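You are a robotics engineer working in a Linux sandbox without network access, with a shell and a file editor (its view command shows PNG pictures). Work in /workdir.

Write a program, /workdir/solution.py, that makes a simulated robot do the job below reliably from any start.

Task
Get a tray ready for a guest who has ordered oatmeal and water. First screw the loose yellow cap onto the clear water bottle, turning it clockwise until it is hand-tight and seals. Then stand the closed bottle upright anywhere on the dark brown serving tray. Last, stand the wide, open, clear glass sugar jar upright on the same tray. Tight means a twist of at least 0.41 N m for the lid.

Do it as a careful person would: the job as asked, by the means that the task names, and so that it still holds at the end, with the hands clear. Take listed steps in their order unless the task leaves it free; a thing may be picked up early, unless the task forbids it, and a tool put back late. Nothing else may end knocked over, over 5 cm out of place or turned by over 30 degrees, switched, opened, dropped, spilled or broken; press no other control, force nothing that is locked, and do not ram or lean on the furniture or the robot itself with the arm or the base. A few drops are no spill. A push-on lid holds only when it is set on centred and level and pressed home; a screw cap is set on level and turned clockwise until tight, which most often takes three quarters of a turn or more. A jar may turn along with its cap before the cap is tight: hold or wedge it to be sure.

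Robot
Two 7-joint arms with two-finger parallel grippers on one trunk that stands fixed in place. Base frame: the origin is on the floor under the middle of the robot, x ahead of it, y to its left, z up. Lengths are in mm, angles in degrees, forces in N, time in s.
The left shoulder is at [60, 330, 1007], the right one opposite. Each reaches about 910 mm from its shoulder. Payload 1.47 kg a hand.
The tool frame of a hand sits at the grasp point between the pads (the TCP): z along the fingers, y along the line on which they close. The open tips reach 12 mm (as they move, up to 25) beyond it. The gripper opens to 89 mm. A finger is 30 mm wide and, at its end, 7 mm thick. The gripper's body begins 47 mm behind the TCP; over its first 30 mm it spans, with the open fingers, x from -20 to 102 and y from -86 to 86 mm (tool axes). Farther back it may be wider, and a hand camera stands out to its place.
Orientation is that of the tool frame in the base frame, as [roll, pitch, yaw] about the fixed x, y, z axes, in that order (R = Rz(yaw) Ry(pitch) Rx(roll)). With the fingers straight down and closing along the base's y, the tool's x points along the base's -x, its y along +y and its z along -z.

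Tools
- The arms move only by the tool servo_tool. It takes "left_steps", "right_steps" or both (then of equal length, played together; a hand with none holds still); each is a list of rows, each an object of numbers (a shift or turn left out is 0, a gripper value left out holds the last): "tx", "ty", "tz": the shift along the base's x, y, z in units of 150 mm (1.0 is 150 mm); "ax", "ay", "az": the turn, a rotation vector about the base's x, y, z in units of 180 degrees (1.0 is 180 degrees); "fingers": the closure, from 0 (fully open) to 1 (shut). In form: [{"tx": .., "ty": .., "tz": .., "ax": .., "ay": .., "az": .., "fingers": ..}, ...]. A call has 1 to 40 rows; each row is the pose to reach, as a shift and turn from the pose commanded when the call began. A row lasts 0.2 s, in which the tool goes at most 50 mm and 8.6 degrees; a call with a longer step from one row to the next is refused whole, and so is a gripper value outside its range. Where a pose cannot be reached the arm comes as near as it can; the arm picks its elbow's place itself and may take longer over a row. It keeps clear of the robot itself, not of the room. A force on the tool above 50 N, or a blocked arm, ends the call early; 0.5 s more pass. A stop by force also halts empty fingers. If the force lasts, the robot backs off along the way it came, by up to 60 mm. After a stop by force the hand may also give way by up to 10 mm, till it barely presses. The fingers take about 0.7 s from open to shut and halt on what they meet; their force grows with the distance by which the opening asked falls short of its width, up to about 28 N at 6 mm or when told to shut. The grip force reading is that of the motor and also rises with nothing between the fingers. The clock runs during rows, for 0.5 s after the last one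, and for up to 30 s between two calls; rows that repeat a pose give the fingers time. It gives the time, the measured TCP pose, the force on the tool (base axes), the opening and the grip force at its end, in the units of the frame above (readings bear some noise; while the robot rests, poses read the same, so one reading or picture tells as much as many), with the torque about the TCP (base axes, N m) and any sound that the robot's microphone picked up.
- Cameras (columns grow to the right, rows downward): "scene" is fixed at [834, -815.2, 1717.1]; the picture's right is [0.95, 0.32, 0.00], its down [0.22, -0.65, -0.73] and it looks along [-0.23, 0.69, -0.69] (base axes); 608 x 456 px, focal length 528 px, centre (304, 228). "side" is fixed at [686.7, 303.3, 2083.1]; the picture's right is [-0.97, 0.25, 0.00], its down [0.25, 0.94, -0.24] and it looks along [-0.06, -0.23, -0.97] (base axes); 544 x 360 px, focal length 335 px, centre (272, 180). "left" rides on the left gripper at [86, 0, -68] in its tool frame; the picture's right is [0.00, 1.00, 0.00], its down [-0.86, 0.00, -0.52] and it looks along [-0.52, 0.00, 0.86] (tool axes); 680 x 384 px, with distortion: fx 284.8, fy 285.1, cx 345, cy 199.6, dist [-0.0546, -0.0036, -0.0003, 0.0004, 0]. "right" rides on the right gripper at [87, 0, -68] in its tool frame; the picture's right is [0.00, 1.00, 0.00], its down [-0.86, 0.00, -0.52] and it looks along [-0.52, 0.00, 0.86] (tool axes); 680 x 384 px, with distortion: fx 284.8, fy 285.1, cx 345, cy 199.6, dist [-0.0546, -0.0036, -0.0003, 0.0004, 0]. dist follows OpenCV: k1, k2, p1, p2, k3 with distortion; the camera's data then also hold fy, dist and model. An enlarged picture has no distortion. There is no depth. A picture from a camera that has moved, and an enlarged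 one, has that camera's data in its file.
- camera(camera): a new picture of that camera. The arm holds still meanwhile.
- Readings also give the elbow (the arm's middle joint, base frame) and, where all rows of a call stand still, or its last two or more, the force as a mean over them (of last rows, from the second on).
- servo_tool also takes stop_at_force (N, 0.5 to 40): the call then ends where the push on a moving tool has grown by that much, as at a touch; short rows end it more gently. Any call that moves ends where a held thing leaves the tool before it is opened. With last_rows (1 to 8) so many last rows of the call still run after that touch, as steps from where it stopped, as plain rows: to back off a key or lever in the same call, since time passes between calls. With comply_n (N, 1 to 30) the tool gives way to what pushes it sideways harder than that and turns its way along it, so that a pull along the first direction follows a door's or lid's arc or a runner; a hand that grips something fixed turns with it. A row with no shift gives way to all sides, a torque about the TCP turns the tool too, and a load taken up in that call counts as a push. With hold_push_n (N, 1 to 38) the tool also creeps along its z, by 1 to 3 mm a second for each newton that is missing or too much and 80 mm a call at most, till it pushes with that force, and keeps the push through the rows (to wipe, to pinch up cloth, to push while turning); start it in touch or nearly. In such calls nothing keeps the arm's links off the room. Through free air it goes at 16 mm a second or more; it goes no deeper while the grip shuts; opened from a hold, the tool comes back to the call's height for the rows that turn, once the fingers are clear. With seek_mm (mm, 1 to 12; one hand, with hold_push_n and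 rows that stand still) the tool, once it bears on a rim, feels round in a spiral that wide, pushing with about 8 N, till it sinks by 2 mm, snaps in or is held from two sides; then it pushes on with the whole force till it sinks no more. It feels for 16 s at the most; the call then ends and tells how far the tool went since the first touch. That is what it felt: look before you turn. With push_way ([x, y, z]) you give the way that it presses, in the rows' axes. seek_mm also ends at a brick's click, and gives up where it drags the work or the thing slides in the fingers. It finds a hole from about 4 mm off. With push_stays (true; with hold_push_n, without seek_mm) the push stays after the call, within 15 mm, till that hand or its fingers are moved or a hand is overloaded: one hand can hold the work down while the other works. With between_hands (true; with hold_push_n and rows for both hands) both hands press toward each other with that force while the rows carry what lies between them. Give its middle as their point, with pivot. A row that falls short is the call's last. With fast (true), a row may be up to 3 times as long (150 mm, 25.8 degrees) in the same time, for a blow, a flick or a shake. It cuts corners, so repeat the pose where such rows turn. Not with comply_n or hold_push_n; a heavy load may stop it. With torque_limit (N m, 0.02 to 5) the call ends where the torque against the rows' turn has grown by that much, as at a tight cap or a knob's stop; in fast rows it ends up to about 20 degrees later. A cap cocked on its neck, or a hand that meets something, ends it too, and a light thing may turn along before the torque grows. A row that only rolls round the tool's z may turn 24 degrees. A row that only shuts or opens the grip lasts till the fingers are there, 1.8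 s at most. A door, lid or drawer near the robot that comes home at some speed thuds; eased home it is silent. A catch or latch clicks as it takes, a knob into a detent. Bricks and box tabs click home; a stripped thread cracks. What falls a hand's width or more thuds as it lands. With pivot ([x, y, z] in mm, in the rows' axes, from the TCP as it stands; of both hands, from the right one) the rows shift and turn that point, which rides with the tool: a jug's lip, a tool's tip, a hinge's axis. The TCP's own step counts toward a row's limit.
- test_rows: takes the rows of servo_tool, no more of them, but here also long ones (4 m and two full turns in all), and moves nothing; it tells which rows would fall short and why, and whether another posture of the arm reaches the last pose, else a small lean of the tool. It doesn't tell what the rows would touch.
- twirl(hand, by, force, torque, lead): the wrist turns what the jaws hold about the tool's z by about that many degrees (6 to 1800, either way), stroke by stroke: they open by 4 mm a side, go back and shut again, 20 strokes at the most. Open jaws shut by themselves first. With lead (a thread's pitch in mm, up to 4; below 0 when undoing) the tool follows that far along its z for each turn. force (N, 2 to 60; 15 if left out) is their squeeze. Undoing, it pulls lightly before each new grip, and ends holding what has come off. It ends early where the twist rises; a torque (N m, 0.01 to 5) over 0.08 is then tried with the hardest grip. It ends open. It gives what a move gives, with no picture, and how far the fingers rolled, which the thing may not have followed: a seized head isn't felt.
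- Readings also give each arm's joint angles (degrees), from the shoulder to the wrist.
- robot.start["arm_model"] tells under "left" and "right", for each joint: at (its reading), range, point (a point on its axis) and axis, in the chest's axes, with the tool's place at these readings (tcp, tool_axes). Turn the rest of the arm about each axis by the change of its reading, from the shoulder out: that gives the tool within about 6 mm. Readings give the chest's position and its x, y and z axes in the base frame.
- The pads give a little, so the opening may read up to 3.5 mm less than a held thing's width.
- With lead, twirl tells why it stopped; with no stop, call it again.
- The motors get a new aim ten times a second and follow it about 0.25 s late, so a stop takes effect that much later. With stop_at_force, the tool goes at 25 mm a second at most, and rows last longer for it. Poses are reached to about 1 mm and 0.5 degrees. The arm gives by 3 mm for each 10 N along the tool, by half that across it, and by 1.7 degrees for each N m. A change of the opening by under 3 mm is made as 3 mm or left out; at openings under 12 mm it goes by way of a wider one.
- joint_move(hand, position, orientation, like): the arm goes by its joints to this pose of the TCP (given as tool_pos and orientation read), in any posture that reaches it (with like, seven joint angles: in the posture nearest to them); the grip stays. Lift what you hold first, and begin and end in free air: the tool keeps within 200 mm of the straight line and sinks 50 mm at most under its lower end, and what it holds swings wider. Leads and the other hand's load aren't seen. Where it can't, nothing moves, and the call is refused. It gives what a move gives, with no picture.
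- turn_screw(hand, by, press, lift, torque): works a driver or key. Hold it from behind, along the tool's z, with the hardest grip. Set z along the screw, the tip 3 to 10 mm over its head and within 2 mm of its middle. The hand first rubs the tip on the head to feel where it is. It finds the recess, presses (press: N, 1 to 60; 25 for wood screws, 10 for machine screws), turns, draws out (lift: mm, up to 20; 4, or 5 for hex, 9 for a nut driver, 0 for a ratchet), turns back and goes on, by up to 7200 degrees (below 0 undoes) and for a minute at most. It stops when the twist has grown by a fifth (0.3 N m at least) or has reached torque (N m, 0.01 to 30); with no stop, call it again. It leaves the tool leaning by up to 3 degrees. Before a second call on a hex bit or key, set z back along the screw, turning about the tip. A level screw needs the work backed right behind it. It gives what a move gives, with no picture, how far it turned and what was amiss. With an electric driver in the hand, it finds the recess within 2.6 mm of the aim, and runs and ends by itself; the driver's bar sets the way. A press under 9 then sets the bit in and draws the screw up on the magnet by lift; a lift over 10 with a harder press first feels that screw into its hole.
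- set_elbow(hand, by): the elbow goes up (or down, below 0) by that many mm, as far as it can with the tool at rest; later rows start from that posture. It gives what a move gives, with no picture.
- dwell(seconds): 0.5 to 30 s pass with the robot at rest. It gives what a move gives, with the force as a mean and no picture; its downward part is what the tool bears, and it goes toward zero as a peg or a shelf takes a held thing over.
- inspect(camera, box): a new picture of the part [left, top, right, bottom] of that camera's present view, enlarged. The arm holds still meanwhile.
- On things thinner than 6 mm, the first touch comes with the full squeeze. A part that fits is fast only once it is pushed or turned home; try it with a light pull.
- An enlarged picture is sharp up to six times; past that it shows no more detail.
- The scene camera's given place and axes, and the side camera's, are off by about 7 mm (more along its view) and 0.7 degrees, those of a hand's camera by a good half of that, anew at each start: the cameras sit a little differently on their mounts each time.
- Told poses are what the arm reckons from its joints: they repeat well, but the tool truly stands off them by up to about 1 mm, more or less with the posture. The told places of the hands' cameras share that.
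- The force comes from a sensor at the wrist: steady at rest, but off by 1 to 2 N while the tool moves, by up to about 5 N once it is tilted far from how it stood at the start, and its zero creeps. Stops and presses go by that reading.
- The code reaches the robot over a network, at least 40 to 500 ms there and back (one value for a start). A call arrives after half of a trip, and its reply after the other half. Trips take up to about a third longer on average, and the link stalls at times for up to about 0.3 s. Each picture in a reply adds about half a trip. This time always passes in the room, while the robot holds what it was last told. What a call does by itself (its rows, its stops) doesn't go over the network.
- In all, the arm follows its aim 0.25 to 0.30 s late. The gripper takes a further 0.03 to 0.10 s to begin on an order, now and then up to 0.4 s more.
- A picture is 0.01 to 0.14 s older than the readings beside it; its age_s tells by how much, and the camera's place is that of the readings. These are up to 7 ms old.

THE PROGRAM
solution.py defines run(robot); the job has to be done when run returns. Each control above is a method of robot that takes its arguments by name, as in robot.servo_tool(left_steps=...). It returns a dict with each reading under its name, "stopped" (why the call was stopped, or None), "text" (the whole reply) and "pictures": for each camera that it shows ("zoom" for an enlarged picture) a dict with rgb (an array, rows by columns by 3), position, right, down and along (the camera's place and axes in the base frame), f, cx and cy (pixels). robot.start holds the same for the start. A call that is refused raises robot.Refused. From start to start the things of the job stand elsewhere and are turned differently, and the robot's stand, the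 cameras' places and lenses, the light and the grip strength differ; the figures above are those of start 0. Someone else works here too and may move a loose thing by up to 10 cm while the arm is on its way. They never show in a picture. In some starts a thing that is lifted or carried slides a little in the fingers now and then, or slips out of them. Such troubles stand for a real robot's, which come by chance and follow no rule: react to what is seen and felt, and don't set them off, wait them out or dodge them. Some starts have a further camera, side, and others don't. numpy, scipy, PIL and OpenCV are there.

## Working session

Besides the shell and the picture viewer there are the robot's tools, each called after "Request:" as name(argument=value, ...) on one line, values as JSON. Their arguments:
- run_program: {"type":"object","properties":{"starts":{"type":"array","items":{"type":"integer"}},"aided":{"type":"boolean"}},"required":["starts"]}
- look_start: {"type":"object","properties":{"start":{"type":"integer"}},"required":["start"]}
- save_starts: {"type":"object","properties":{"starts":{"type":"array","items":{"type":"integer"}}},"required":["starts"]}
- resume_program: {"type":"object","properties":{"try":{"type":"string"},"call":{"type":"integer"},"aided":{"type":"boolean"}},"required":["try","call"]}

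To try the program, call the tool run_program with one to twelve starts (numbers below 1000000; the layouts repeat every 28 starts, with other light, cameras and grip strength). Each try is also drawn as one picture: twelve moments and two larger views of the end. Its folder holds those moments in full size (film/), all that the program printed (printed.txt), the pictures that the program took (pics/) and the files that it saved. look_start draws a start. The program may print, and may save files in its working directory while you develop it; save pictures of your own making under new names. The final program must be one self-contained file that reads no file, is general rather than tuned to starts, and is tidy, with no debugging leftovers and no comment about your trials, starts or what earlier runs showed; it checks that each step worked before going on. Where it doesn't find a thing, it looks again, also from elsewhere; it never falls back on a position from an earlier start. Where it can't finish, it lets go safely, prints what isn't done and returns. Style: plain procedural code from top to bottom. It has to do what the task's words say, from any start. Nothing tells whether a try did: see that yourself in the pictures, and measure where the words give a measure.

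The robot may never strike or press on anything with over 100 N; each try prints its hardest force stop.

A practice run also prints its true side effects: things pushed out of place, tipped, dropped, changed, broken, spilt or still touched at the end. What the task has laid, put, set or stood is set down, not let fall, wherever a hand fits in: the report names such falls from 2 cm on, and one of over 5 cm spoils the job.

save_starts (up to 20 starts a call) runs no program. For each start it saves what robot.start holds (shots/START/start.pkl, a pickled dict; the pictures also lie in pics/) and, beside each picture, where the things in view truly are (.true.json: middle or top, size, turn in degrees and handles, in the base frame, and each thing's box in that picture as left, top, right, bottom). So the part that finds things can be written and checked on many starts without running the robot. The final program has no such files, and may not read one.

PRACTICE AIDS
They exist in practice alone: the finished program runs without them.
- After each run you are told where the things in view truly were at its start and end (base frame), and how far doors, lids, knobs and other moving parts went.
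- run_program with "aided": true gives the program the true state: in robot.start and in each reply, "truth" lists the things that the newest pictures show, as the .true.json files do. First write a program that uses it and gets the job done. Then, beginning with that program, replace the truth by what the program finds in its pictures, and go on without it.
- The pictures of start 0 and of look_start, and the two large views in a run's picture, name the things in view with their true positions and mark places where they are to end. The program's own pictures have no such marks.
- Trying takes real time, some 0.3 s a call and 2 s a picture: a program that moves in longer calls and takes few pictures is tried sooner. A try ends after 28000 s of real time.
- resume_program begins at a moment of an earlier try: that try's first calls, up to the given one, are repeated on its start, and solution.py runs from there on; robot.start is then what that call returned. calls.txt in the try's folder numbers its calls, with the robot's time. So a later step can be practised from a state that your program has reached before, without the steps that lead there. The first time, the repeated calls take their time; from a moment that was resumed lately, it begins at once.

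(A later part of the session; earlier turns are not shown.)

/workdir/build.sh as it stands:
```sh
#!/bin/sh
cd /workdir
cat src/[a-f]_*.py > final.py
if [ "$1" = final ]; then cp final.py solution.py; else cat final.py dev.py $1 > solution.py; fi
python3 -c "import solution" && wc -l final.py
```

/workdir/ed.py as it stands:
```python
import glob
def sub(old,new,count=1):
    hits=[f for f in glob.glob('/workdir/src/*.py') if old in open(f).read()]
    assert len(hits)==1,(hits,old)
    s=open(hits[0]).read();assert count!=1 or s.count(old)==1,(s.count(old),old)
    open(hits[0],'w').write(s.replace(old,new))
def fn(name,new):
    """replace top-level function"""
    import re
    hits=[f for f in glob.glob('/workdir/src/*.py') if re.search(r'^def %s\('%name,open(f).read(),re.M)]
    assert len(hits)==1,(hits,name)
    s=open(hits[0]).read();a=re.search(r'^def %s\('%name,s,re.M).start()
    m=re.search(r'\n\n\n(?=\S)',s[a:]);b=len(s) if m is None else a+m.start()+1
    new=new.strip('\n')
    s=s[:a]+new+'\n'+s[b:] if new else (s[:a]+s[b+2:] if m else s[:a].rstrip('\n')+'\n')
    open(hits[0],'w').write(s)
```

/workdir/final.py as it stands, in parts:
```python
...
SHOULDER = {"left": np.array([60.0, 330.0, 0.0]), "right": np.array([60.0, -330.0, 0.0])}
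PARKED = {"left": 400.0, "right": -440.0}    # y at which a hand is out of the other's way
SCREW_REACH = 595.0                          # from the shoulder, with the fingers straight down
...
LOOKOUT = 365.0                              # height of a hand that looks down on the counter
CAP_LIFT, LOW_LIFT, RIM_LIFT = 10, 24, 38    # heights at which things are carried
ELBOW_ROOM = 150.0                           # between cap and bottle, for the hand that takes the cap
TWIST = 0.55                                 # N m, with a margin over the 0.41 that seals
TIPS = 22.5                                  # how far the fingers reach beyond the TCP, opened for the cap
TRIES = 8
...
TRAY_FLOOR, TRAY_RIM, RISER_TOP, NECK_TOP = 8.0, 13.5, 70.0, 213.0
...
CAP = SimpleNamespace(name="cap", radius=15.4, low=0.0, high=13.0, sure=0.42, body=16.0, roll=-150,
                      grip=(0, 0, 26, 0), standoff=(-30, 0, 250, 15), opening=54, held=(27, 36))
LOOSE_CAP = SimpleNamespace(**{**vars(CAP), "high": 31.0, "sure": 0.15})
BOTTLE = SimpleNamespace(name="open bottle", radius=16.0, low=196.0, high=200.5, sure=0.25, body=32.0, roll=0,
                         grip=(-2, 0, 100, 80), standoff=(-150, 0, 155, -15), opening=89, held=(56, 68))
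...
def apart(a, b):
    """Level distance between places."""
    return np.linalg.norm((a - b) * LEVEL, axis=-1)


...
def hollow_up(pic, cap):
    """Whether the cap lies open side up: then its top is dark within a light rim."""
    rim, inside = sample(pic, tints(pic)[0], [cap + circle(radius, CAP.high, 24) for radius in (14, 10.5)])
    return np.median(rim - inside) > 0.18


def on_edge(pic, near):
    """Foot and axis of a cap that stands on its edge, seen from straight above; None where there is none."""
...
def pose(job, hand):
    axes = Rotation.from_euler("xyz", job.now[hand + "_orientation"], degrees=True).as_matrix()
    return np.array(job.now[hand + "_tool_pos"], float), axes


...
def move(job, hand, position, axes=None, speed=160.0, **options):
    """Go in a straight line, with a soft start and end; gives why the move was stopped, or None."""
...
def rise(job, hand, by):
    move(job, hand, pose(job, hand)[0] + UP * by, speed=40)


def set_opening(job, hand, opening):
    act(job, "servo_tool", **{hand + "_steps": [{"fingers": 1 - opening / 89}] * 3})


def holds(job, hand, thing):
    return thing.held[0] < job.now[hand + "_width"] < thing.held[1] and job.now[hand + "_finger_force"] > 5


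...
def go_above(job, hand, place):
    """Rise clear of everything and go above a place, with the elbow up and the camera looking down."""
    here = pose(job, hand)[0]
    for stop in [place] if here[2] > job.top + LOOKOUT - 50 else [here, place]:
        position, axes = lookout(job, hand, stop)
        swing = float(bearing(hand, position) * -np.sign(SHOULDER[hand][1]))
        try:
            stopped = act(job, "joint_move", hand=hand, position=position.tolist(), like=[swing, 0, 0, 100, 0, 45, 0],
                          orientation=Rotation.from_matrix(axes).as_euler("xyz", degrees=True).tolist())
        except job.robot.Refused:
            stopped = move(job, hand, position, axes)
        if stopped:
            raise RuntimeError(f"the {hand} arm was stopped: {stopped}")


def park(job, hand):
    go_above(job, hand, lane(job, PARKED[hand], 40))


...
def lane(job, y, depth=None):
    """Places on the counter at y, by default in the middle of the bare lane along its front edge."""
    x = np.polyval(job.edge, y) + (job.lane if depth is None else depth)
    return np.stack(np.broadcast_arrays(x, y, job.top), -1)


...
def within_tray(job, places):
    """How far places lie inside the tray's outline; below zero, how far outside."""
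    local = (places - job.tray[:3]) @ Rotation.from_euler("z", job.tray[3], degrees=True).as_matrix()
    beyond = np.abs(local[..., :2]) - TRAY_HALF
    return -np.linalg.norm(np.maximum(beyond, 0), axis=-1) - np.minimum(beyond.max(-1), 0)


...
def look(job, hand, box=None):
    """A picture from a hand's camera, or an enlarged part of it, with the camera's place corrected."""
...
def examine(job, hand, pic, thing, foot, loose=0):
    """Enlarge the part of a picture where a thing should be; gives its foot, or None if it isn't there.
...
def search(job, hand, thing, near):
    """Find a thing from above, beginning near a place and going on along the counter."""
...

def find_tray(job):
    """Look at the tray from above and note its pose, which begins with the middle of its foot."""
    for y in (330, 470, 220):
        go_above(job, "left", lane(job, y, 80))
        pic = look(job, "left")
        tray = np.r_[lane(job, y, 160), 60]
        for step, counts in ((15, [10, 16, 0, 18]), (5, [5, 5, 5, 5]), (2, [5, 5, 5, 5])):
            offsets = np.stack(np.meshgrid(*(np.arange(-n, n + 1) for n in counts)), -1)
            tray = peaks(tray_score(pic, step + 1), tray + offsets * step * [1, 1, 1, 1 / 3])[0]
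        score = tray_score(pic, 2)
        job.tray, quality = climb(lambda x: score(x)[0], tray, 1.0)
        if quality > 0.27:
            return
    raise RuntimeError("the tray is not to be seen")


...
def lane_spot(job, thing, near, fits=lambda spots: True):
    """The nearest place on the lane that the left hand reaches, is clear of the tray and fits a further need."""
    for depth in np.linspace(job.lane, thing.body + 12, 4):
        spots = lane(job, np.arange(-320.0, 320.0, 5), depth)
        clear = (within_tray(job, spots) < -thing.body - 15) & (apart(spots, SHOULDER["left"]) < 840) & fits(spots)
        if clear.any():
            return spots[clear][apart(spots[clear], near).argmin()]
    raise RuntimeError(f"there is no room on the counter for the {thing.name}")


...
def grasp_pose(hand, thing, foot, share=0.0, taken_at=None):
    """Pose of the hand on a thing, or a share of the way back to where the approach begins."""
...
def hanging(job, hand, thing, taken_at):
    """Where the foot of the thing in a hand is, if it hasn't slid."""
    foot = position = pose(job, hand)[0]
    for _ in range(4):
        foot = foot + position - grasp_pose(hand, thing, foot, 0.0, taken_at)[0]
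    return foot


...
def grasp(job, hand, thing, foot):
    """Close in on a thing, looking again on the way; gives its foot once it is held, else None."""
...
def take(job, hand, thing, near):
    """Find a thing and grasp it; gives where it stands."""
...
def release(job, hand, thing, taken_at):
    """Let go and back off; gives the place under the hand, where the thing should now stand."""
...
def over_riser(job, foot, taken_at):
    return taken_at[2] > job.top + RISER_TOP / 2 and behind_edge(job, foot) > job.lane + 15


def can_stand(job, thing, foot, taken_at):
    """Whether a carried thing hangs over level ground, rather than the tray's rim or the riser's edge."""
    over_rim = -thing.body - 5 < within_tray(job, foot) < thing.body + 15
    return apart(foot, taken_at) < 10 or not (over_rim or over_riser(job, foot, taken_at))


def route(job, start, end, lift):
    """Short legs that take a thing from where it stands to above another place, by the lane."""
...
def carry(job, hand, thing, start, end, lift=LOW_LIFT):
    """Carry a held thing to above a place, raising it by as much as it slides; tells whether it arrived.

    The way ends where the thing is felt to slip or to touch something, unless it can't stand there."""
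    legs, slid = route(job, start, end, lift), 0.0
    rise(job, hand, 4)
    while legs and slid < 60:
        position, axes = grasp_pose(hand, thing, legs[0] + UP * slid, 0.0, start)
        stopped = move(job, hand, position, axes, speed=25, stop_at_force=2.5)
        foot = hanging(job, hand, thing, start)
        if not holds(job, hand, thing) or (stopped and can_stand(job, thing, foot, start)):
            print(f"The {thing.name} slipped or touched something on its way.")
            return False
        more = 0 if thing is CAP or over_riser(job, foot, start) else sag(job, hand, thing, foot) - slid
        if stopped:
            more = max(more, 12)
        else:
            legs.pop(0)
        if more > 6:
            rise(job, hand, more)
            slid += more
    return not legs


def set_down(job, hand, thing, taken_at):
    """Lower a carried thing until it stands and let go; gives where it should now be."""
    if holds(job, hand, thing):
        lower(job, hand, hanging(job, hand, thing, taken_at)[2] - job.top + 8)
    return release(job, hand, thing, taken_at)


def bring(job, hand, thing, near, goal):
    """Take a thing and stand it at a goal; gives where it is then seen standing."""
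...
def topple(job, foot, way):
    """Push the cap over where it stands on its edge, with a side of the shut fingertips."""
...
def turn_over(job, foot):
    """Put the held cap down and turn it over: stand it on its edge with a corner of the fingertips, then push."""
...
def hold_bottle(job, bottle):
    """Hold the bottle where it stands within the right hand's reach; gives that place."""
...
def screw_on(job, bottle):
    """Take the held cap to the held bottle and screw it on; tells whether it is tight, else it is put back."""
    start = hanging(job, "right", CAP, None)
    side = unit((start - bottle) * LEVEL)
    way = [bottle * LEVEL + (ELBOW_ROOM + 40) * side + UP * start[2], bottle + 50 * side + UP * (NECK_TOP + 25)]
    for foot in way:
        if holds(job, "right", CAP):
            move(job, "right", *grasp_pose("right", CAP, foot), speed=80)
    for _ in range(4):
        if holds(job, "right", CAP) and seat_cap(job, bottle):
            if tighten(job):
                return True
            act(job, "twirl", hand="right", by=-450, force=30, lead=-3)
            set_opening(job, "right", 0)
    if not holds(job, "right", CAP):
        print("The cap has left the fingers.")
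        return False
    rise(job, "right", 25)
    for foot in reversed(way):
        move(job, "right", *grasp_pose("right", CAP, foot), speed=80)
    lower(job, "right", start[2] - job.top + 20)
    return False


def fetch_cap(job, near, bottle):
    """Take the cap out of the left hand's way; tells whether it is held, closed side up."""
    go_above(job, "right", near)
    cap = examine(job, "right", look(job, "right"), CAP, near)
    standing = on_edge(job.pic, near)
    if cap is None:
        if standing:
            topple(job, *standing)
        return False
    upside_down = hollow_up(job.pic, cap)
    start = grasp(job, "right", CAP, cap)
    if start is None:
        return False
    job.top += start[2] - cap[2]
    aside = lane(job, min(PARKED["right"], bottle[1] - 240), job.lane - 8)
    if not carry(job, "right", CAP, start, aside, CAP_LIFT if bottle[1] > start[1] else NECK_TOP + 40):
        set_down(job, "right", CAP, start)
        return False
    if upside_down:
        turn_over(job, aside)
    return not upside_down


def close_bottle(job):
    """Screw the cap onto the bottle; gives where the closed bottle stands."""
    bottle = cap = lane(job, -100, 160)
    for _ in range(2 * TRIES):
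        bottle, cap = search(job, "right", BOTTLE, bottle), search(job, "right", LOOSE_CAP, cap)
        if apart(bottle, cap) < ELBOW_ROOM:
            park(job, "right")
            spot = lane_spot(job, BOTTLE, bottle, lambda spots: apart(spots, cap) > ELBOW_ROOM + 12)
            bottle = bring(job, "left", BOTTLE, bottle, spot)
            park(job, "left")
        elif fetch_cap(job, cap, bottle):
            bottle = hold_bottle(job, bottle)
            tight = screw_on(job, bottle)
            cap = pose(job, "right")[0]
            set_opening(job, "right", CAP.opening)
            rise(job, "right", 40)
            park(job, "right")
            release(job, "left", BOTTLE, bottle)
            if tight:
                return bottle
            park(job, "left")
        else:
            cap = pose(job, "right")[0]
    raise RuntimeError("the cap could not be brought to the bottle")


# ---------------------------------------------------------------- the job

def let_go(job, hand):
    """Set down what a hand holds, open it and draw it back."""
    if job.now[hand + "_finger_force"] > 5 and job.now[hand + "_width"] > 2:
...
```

```bash
cd /workdir && cat > e3.py <<'E'
from ed import *
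sub('''ELBOW_ROOM = 150.0                           # between cap and bottle, for the hand that takes the cap''',
    '''GRASP_ROOM, PUSH_ROOM = 110.0, 155.0         # between cap and bottle, to take the cap and to push it over''')
sub("TIPS = 22.5 ","TIPS = 22.9 ")
sub("opening=54, held","opening=48, held")
sub("(ELBOW_ROOM + 40) * side","180 * side")
sub('''        if holds(job, "right", CAP):
            move(job, "right", *grasp_pose("right", CAP, foot), speed=80)''','''        if holds(job, "right", CAP):
            move(job, "right", *grasp_pose("right", CAP, foot), speed=100)''')
sub("< -thing.body - 15)","< -thing.body - 12)")
sub("np.arange(-320.0, 320.0, 5)","np.arange(-320.0, 320.0, 2)")
fn('can_stand','''
def can_stand(job, thing, foot, taken_at):
    """Whether a carried thing hangs over level ground, rather than the tray's rim, the riser's edge or the cap."""
    over_rim = -thing.body - 5 < within_tray(job, foot) < thing.body + 15
    over_cap = thing is BOTTLE and apart(foot, job.cap) < thing.body + CAP.body + 8
    return apart(foot, taken_at) < 10 or not (over_rim or over_cap or over_riser(job, foot, taken_at))
''')
sub('''        foot = hanging(job, hand, thing, start)
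        if not holds''','''        if stopped:
            set_opening(job, hand, 0)
        foot = hanging(job, hand, thing, start)
        if not holds''')
sub("CAP_LIFT, LOW_LIFT, RIM_LIFT = 10, 24, 38","CAP_LIFT, LOW_LIFT, RIM_LIFT = 10, 26, 38")
sub('''def find_tray(job):''','''def find_cap(job):
    """Note where the cap is, seen from straight above; gives its axis if it stands on its edge, else None."""
    for _ in range(TRIES):
        near = search(job, "right", LOOSE_CAP, job.cap)
        go_above(job, "right", near)
        flat = examine(job, "right", look(job, "right"), CAP, near)
        found = on_edge(job.pic, near) if flat is None else (flat, None)
        if found:
            job.cap, axis = found
            return axis
    raise RuntimeError("the cap neither lies flat nor stands on its edge")


def find_tray(job):''')
fn('fetch_cap','''
def fetch_cap(job, bottle):
    """Take the cap just seen out of the left hand's way; tells whether it is held, closed side up."""
    upside_down = hollow_up(job.pic, job.cap)
    start = grasp(job, "right", CAP, job.cap)
    if start is None:
        return False
    job.top += start[2] - job.cap[2]
    aside = lane(job, min(PARKED["right"], bottle[1] - 240), job.lane - 8)
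    if not carry(job, "right", CAP, start, aside, CAP_LIFT if bottle[1] > start[1] else NECK_TOP + 40):
        job.cap = set_down(job, "right", CAP, start)
        return False
    job.cap = aside
    if upside_down:
        turn_over(job, aside)
    return not upside_down
''')
fn('close_bottle','''
def close_bottle(job):
    """Screw the cap onto the bottle; gives where the closed bottle stands.

    Where there is room, the bottle first goes to the cap's left, so that the cap need not be lifted over it."""
    bottle = job.cap = lane(job, -100, 160)
    for _ in range(2 * TRIES):
        bottle = search(job, "right", BOTTLE, bottle)
        axis = find_cap(job)
        room = GRASP_ROOM if axis is None else PUSH_ROOM
        spot = lane_spot(job, BOTTLE, job.cap + [0, room + 20, 0], lambda spots: apart(spots, job.cap) > room + 8)
        if apart(bottle, job.cap) < room or bottle[1] < job.cap[1] < spot[1]:
            park(job, "right")
            bottle = bring(job, "left", BOTTLE, bottle, spot)
            park(job, "left")
        elif axis is not None:
            topple(job, job.cap, axis)
        elif fetch_cap(job, bottle):
            bottle = hold_bottle(job, bottle)
            tight = screw_on(job, bottle)
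            job.cap = pose(job, "right")[0]
            set_opening(job, "right", CAP.opening)
            rise(job, "right", 40)
            park(job, "right")
            release(job, "left", BOTTLE, bottle)
            if tight:
                return bottle
            park(job, "left")
    raise RuntimeError("the cap could not be screwed on")
''')
E
python3 e3.py && ./build.sh && grep -n ELBOW final.py
```

```text
783 final.py
```

```bash
cd /workdir && cat > e4.py <<'E'
from ed import *
fn('hold_bottle','''
def screw_spot(job, bottle):
    """Where the bottle gets its cap: where it stands if the right hand reaches that, else on the lane."""
    if apart(bottle, SHOULDER["right"]) < SCREW_REACH:
        return bottle
    return lane_spot(job, BOTTLE, bottle, lambda spots: apart(spots, SHOULDER["right"]) < SCREW_REACH - 10)


def hold_bottle(job, bottle):
    """Hold the bottle where it stands within the right hand's reach; gives that place."""
    for _ in range(TRIES):
        start = take(job, "left", BOTTLE, bottle)
        spot = screw_spot(job, start)
        if spot is start:
            return start
        carry(job, "left", BOTTLE, start, spot)
        bottle = set_down(job, "left", BOTTLE, start)
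    raise RuntimeError("the bottle could not be brought within the right hand's reach")
''')
sub('min(PARKED["right"], bottle[1] - 240)','min(PARKED["right"], screw_spot(job, bottle)[1] - 240)')
E
python3 e4.py && ./build.sh
```

```text
790 final.py
```

Request:
run_program(starts=[264,1,25,22,17,26,27,5], aided=true)

```text
start 264: the program ran to its end; ended at 290 s after 161 calls; force stops 0; side effects: staff bottle/cap on the floor; picture: runs/025_start264/film.png
truly, at the start (base frame, mm): water bottle middle [533.0, -214.0, 962.0], turned 95.0 degrees; serving tray middle [644.0, 235.0, 865.0], turned -98.0 degrees; brown sugar jar middle [673.0, -445.0, 981.0], turned -64.0 degrees; lid middle [527.0, -119.0, 862.0], turned 178.0 degrees
truly, at the end (base frame, mm): water bottle middle [539.0, 3.0, 962.0], turned 109.0 degrees; serving tray middle [644.0, 235.0, 865.0], turned -98.0 degrees; brown sugar jar middle [673.0, -445.0, 981.0], turned -64.0 degrees; foam bowl middle [719.0, -207.0, 1031.0], turned -8.0 degrees; foam bowl middle [719.0, -207.0, 1025.0], turned -8.0 degrees; foam bowl middle [719.0, -207.0, 1019.0], turned -8.0 degrees; foam bowl middle [719.0, -207.0, 1012.0], turned -8.0 degrees; foam bowl middle [719.0, -207.0, 1006.0], turned -8.0 degrees; foam bowl middle [719.0, -207.0, 999.0], turned -8.0 degrees; foam bowl middle [719.0, -207.0, 993.0], turned -8.0 degrees; foam bowl middle [719.0, -207.0, 986.0], turned -8.0 degrees; foam bowl middle [719.0, -207.0, 980.0], turned -8.0 degrees; foam bowl middle [719.0, -207.0, 974.0], turned -8.0 degrees; foam bowl middle [719.0, -207.0, 967.0], turned -8.0 degrees; foam bowl middle [719.0, -207.0, 961.0], turned -8.0 degrees; foam bowl middle [719.0, -207.0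, 954.0], turned -8.0 degrees
truly, parts that move: fruit rings knob turns from 0 (shut) to 360 (open) degrees: 0 at the start, 0 to 0 on the way, 0 at the end; berry flakes knob turns from 0 (shut) to 360 (open) degrees: 0 at the start, 0 to 0 on the way, 0 at the end; raisin flakes knob turns from 0 (shut) to 360 (open) degrees: 0 at the start, 0 to 0 on the way, 0 at the end
The cap has left the fingers.
Not done: screw the cap onto the bottle, stand the bottle on the tray, stand the jar on the tray. Reason: the cap is not to be seen standing on the counter.

start 1: the program ran to its end; ended at 425 s after 243 calls; force stops 0; side effects: none; picture: runs/025_start1/film.png
truly, at the start (base frame, mm): water bottle middle [545.0, -179.0, 965.0], turned -102.0 degrees; serving tray middle [668.0, 264.0, 868.0], turned -91.0 degrees; brown sugar jar middle [773.0, -391.0, 984.0], turned -105.0 degrees
truly, at the end (base frame, mm): water bottle middle [673.0, 359.0, 973.0], turned -47.0 degrees; serving tray middle [668.0, 264.0, 868.0], turned -91.0 degrees; brown sugar jar middle [672.0, 199.0, 922.0], turned -61.0 degrees; lid middle [673.0, 359.0, 1077.0], turned -44.0 degrees; fruit rings knob middle [919.0, 396.0, 1074.0], turned to 0.0 degrees (shut 0.0, open 360.0); foam bowl middle [755.0, -198.0, 1035.0], turned -6.0 degrees; foam bowl middle [754.0, -198.0, 1028.0], turned -6.0 degrees; berry flakes knob middle [916.0, 231.0, 1074.0], turned to 0.0 degrees (shut 0.0, open 360.0); foam bowl middle [754.0, -198.0, 1022.0], turned -6.0 degrees; foam bowl middle [754.0, -198.0, 1015.0], turned -6.0 degrees; foam bowl middle [754.0, -198.0, 1009.0], turned -6.0 degrees; foam bowl middle [754.0, -198.0, 1002.0], turned -6.0 degrees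; foam bowl middle [754.0, -198.0, 996.0], turned -6.0 degrees; apple middle [702.0, 698.0, 1117.0], turned -148.0 degrees; foam bowl middle [754.0, -198.0, 990.0], turned -6.0 degrees; foam bowl middle [754.0, -198.0, 983.0], turned -6.0 degrees
truly, parts that move: fruit rings knob turns from 0 (shut) to 360 (open) degrees: 0 at the start, 0 to 0 on the way, 0 at the end; berry flakes knob turns from 0 (shut) to 360 (open) degrees: 0 at the start, 0 to 0 on the way, 0 at the end; raisin flakes knob turns from 0 (shut) to 360 (open) degrees: 0 at the start, 0 to 0 on the way, 0 at the end
The cap is tight: it bears 0.62 N m.
Done: the closed bottle and the jar stand on the tray.

start 25: the program ran to its end; ended at 434 s after 257 calls; force stops 0; side effects: none; picture: runs/025_start25/film.png
truly, at the start (base frame, mm): water bottle middle [659.0, -258.0, 977.0], turned -42.0 degrees; serving tray middle [714.0, 423.0, 879.0], turned 101.0 degrees; brown sugar jar middle [889.0, -425.0, 995.0], turned -71.0 degrees
truly, at the end (base frame, mm): water bottle middle [705.0, 516.0, 985.0], turned 30.0 degrees; serving tray middle [714.0, 423.0, 879.0], turned 101.0 degrees; brown sugar jar middle [733.0, 359.0, 933.0], turned -12.0 degrees; lid middle [705.0, 516.0, 1088.0], turned -19.0 degrees; foam bowl middle [852.0, -195.0, 1046.0], turned -2.0 degrees; foam bowl middle [852.0, -195.0, 1040.0], turned -2.0 degrees; foam bowl middle [852.0, -195.0, 1033.0], turned -2.0 degrees; fruit rings knob middle [969.0, 411.0, 1085.0], turned to 0.0 degrees (shut 0.0, open 360.0); foam bowl middle [852.0, -195.0, 1027.0], turned -2.0 degrees; foam bowl middle [852.0, -195.0, 1020.0], turned -2.0 degrees; foam bowl middle [852.0, -195.0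, 1014.0], turned -2.0 degrees; berry flakes knob middle [979.0, 246.0, 1085.0], turned to 0.0 degrees (shut 0.0, open 360.0); apple middle [728.0, 694.0, 1129.0], turned -144.0 degrees; foam bowl middle [852.0, -195.0, 1007.0], turned -2.0 degrees; foam bowl middle [852.0, -195.0, 1001.0], turned -2.0 degrees; foam bowl middle [852.0, -195.0, 995.0], turned -2.0 degrees
truly, parts that move: fruit rings knob turns from 0 (shut) to 360 (open) degrees: 0 at the start, 0 to 0 on the way, 0 at the end; berry flakes knob turns from 0 (shut) to 360 (open) degrees: 0 at the start, 0 to 0 on the way, 0 at the end; raisin flakes knob turns from 0 (shut) to 360 (open) degrees: 0 at the start, 0 to 0 on the way, 0 at the end; oatmeal kettle lid turns from 0 (shut) to 100 (open) degrees: -0 at the start, -0 to -0 on the way, -0 at the end; oatmeal kettle dial turns from 0 (shut) to 140 (open) degrees: 70 at the start, 70 to 70 on the way, 70 at the end
The cap is tight: it bears 0.67 N m.
Done: the closed bottle and the jar stand on the tray.

start 22: the program ran to its end; ended at 399 s after 203 calls; force stops 0; side effects: none; picture: runs/025_start22/film.png
truly, at the start (base frame, mm): water bottle middle [636.0, -46.0, 979.0], turned 144.0 degrees; serving tray middle [663.0, 236.0, 881.0], turned -93.0 degrees; brown sugar jar middle [700.0, -464.0, 997.0], turned 0.0 degrees; lid middle [545.0, -139.0, 879.0], turned 177.0 degrees; foam bowl middle [736.0, -228.0, 1048.0], turned -8.0 degrees; foam bowl middle [736.0, -228.0, 1042.0], turned -8.0 degrees; foam bowl middle [736.0, -228.0, 1035.0], turned -8.0 degrees; foam bowl middle [736.0, -228.0, 1029.0], turned -8.0 degrees; foam bowl middle [736.0, -228.0, 1022.0], turned -8.0 degrees; foam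 bowl middle [736.0, -228.0, 1016.0], turned -8.0 degrees
truly, at the end (base frame, mm): water bottle middle [675.0, 336.0, 987.0], turned 177.0 degrees; serving tray middle [663.0, 236.0, 881.0], turned -93.0 degrees; brown sugar jar middle [667.0, 175.0, 935.0], turned 58.0 degrees; lid middle [675.0, 336.0, 1090.0], turned -46.0 degrees; foam bowl middle [736.0, -228.0, 1048.0], turned -8.0 degrees; foam bowl middle [736.0, -228.0, 1042.0], turned -8.0 degrees; foam bowl middle [736.0, -228.0, 1035.0], turned -8.0 degrees; foam bowl middle [736.0, -228.0, 1029.0], turned -8.0 degrees; foam bowl middle [736.0, -228.0, 1022.0], turned -8.0 degrees; foam bowl middle [736.0, -228.0, 1016.0], turned -8.0 degrees; foam bowl middle [736.0, -228.0, 1010.0], turned -8.0 degrees; fruit rings knob middle [918.0, 361.0, 1087.0], turned to 0.0 degrees (shut 0.0, open 360.0); apple middle [709.0, 669.0, 1131.0], turned -150.0 degrees; foam bowl middle [736.0, -228.0, 1003.0], turned -8.0 degrees; foam bowl middle [736.0, -228.0, 997.0], turned -8.0 degrees; foam bowl middle [736.0, -228.0, 990.0], turned -8.0 degrees
truly, parts that move: fruit rings knob turns from 0 (shut) to 360 (open) degrees: 0 at the start, 0 to 0 on the way, 0 at the end; berry flakes knob turns from 0 (shut) to 360 (open) degrees: 0 at the start, 0 to 0 on the way, 0 at the end; raisin flakes knob turns from 0 (shut) to 360 (open) degrees: 0 at the start, 0 to 0 on the way, 0 at the end; oatmeal kettle lid turns from 0 (shut) to 100 (open) degrees: -0 at the start, -0 to -0 on the way, -0 at the end; oatmeal kettle dial turns from 0 (shut) to 140 (open) degrees: 70 at the start, 70 to 70 on the way, 70 at the end
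The cap is tight: it bears 0.60 N m.
Done: the closed bottle and the jar stand on the tray.

start 17: the program ran to its end; ended at 444 s after 251 calls; force stops 0; side effects: none; picture: runs/025_start17/film.png
truly, at the start (base frame, mm): water bottle middle [562.0, 52.0, 979.0], turned 70.0 degrees; serving tray middle [695.0, 365.0, 882.0], turned 43.0 degrees; brown sugar jar middle [783.0, -353.0, 998.0], turned 169.0 degrees
truly, at the end (base frame, mm): water bottle middle [763.0, 429.0, 987.0], turned 113.0 degrees; serving tray middle [695.0, 365.0, 882.0], turned 43.0 degrees; brown sugar jar middle [656.0, 320.0, 936.0], turned -143.0 degrees; lid middle [763.0, 429.0, 1091.0], turned -48.0 degrees; berry flakes knob middle [928.0, 322.0, 1088.0], turned to 0.0 degrees (shut 0.0, open 360.0); fruit rings knob middle [924.0, 487.0, 1088.0], turned to 0.0 degrees (shut 0.0, open 360.0); oatmeal kettle lid middle [873.0, -692.0, 1207.0], turned to -0.0 degrees (shut 0.0, open 100.0); raisin flakes knob middle [932.0, 157.0, 1088.0], turned to 0.0 degrees (shut 0.0, open 360.0); foam bowl middle [784.0, -114.0, 1049.0], turned -4.0 degrees; foam bowl middle [784.0, -114.0, 1042.0], turned -4.0 degrees; foam bowl middle [784.0, -114.0, 1036.0], turned -4.0 degrees; oatmeal kettle dial middle [713.0, -695.0, 912.0], turned to 70.0 degrees (shut 0.0, open 140.0); foam bowl middle [784.0, -114.0, 1029.0], turned -4.0 degrees; bowl riser middle [787.0, -214.0, 908.0], turned -89.0 degrees; foam bowl middle [784.0, -114.0, 1023.0], turned -4.0 degrees
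truly, parts that move: berry flakes knob turns from 0 (shut) to 360 (open) degrees: 0 at the start, 0 to 0 on the way, 0 at the end; fruit rings knob turns from 0 (shut) to 360 (open) degrees: 0 at the start, 0 to 0 on the way, 0 at the end; raisin flakes knob turns from 0 (shut) to 360 (open) degrees: 0 at the start, 0 to 0 on the way, 0 at the end; oatmeal kettle lid turns from 0 (shut) to 100 (open) degrees: -0 at the start, -0 to -0 on the way, -0 at the end; oatmeal kettle dial turns from 0 (shut) to 140 (open) degrees: 70 at the start, 70 to 70 on the way, 70 at the end
The cap is tight: it bears 0.61 N m.
Done: the closed bottle and the jar stand on the tray.

start 26: the program ran to its end; ended at 401 s after 243 calls; force stops 0; side effects: none; picture: runs/025_start26/film.png
truly, at the start (base frame, mm): water bottle middle [516.0, -210.0, 966.0], turned -159.0 degrees; serving tray middle [695.0, 261.0, 869.0], turned -35.0 degrees; brown sugar jar middle [738.0, -457.0, 985.0], turned -86.0 degrees; lid middle [542.0, -137.0, 866.0], turned 175.0 degrees
truly, at the end (base frame, mm): water bottle middle [620.0, 313.0, 974.0], turned -106.0 degrees; serving tray middle [695.0, 261.0, 869.0], turned -35.0 degrees; brown sugar jar middle [748.0, 222.0, 923.0], turned -36.0 degrees; lid middle [620.0, 313.0, 1078.0], turned -50.0 degrees; foam bowl middle [729.0, -235.0, 1036.0], turned -11.0 degrees; foam bowl middle [729.0, -235.0, 1029.0], turned -11.0 degrees; foam bowl middle [729.0, -235.0, 1023.0], turned -11.0 degrees; foam bowl middle [729.0, -235.0, 1016.0], turned -11.0 degrees; fruit rings knob middle [938.0, 345.0, 1075.0], turned to 0.0 degrees (shut 0.0, open 360.0); foam bowl middle [729.0, -235.0, 1010.0], turned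 -11.0 degrees; apple middle [743.0, 662.0, 1118.0], turned -152.0 degrees; foam bowl middle [729.0, -235.0, 1003.0], turned -11.0 degrees; foam bowl middle [729.0, -235.0, 997.0], turned -11.0 degrees; foam bowl middle [729.0, -235.0, 990.0], turned -11.0 degrees; berry flakes knob middle [922.0, 181.0, 1075.0], turned to 0.0 degrees (shut 0.0, open 360.0); foam bowl middle [729.0, -235.0, 984.0], turned -11.0 degrees
truly, parts that move: fruit rings knob turns from 0 (shut) to 360 (open) degrees: 0 at the start, 0 to 0 on the way, 0 at the end; berry flakes knob turns from 0 (shut) to 360 (open) degrees: 0 at the start, 0 to 0 on the way, 0 at the end; raisin flakes knob turns from 0 (shut) to 360 (open) degrees: 0 at the start, 0 to 0 on the way, 0 at the end; oatmeal kettle lid turns from 0 (shut) to 100 (open) degrees: -0 at the start, -0 to -0 on the way, -0 at the end; oatmeal kettle dial turns from 0 (shut) to 140 (open) degrees: 70 at the start, 70 to 70 on the way, 70 at the end
The open bottle slipped or touched something on its way.
The cap is tight: it bears 0.58 N m.
Done: the closed bottle and the jar stand on the tray.

start 27: the program ran to its end; ended at 523 s after 268 calls; force stops 0; side effects: none; picture: runs/025_start27/film.png
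truly, at the start (base frame, mm): water bottle middle [586.0, 77.0, 978.0], turned -57.0 degrees; serving tray middle [640.0, 438.0, 881.0], turned -166.0 degrees; brown sugar jar middle [807.0, -258.0, 997.0], turned 134.0 degrees; lid middle [581.0, -2.0, 878.0], turned -174.0 degrees; foam bowl middle [783.0, -62.0, 1048.0], turned 0.0 degrees; foam bowl middle [783.0, -62.0, 1041.0], turned 0.0 degrees
truly, at the end (base frame, mm): water bottle middle [736.0, 460.0, 986.0], turned -20.0 degrees; serving tray middle [640.0, 438.0, 881.0], turned -166.0 degrees; brown sugar jar middle [588.0, 420.0, 935.0], turned -162.0 degrees; lid middle [736.0, 460.0, 1090.0], turned -40.0 degrees; oatmeal kettle lid middle [914.0, -632.0, 1206.0], turned to -0.0 degrees (shut 0.0, open 100.0); berry flakes knob middle [894.0, 383.0, 1087.0], turned to 0.0 degrees (shut 0.0, open 360.0); raisin flakes knob middle [910.0, 219.0, 1087.0], turned to 0.0 degrees (shut 0.0, open 360.0); oatmeal kettle dial middle [756.0, -648.0, 911.0], turned to 70.0 degrees (shut 0.0, open 140.0); fruit rings knob middle [877.0, 547.0, 1087.0], turned to 0.0 degrees (shut 0.0, open 360.0)
truly, parts that move: berry flakes knob turns from 0 (shut) to 360 (open) degrees: 0 at the start, 0 to 0 on the way, 0 at the end; raisin flakes knob turns from 0 (shut) to 360 (open) degrees: 0 at the start, 0 to 0 on the way, 0 at the end; fruit rings knob turns from 0 (shut) to 360 (open) degrees: 0 at the start, 0 to 0 on the way, 0 at the end; oatmeal kettle lid turns from 0 (shut) to 100 (open) degrees: -0 at the start, -0 to -0 on the way, -0 at the end; oatmeal kettle dial turns from 0 (shut) to 140 (open) degrees: 70 at the start, 70 to 70 on the way, 70 at the end
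The open bottle slipped or touched something on its way.
The cap is tight: it bears 0.59 N m.
Done: the closed bottle and the jar stand on the tray.

start 5: the program ran to its end; ended at 385 s after 208 calls; force stops 0; side effects: none; picture: runs/025_start5/film.png
truly, at the start (base frame, mm): water bottle middle [687.0, 12.0, 962.0], turned 53.0 degrees; serving tray middle [697.0, 374.0, 864.0], turned -10.0 degrees; brown sugar jar middle [824.0, -325.0, 981.0], turned -81.0 degrees; lid middle [590.0, -75.0, 862.0], turned -178.0 degrees
truly, at the end (base frame, mm): water bottle middle [792.0, 359.0, 970.0], turned 78.0 degrees; serving tray middle [697.0, 374.0, 864.0], turned -10.0 degrees; brown sugar jar middle [640.0, 382.0, 919.0], turned -20.0 degrees; lid middle [792.0, 359.0, 1074.0], turned -50.0 degrees; berry flakes knob middle [929.0, 287.0, 1070.0], turned to 0.0 degrees (shut 0.0, open 360.0); fruit rings knob middle [924.0, 452.0, 1070.0], turned to 0.0 degrees (shut 0.0, open 360.0); foam bowl middle [788.0, -149.0, 1031.0], turned -4.0 degrees; foam bowl middle [788.0, -149.0, 1025.0], turned -4.0 degrees; foam bowl middle [788.0, -149.0, 1018.0], turned -4.0 degrees; foam bowl middle [788.0, -149.0, 1012.0], turned -4.0 degrees; foam bowl middle [788.0, -149.0, 1005.0], turned -4.0 degrees; foam bowl middle [788.0, -149.0, 999.0], turned -4.0 degrees; foam bowl middle [788.0, -149.0, 993.0], turned -4.0 degrees; bowl riser middle [791.0, -249.0, 890.0], turned -88.0 degrees; raisin flakes knob middle [934.0, 122.0, 1070.0], turned to 0.0 degrees (shut 0.0, open 360.0); foam bowl middle [788.0, -149.0, 986.0], turned -4.0 degrees
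truly, parts that move: berry flakes knob turns from 0 (shut) to 360 (open) degrees: 0 at the start, 0 to 0 on the way, 0 at the end; fruit rings knob turns from 0 (shut) to 360 (open) degrees: 0 at the start, 0 to 0 on the way, 0 at the end; raisin flakes knob turns from 0 (shut) to 360 (open) degrees: 0 at the start, 0 to 0 on the way, 0 at the end; oatmeal kettle dial turns from 0 (shut) to 140 (open) degrees: 70 at the start, 70 to 70 on the way, 70 at the end
The cap is tight: it bears 0.61 N m.
Done: the closed bottle and the jar stand on the tray.
```

```bash
cd /workdir && ls && python3 ev.py 025 2>&1 | tail -60 && cat lg.sh && ls runs 2>/dev/null | tail -20
```

```text
build.sh
data.py
dev.py
e1.py
e2.py
e3.py
e4.py
ed.py
ev.py
final.py
jd.py
kin.py
lg.sh
m1.png
me.pkl
mkres.py
mont.py
ov.py
over.py
pics
probe.py
res.py
runs
shots
slides.py
sol_023.py
solution.py
src
src_019
src_022
src_023
src_v0
start0
summ.py
t1.py
t2.py
t3.py
t4.py
t5.py
t6.py
t7.py
t8.py
t9.py
t_edge.py
v
v.png
x1.py
xlib.py
yd.py
zd.py
1: seek@120 rolled260 
5: seek@82 rolled261 
17: seek@121 rolled260 TILT:jar14@194 slipJ@194 
22: seek@80 rolled258 
25: seek@127 rolled260 miss3
26: slipB@34 rolled262 
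27: slipB@34 seek@142 rolled261 
264: TILT:lid166@99 rolled456 rolled-450 MOVED:lid69@130 MOVED:lid69@131 miss15
#!/bin/sh
# lg.sh run from to : log lines between call numbers
awk -v a=$2 -v b=$3 '{ if ($1 ~ /^[0-9]+$/) n=$1; if (n>=a && n<=b) print }' runs/$1/log.txt | sed 's/.head pan, tilt: [^]]*].//; s/ q \[[^]]*\]//; s/  */ /g; s/\[ /[/g' | cut -c1-${4:-170}
023_start169
023_start200
023_start229
023_start264
023_start293
023_start327
023_start361
023_start366
023_start395
023_start426
023_start456
024_start25
025_start1
025_start17
025_start22
025_start25
025_start26
025_start264
025_start27
025_start5
```

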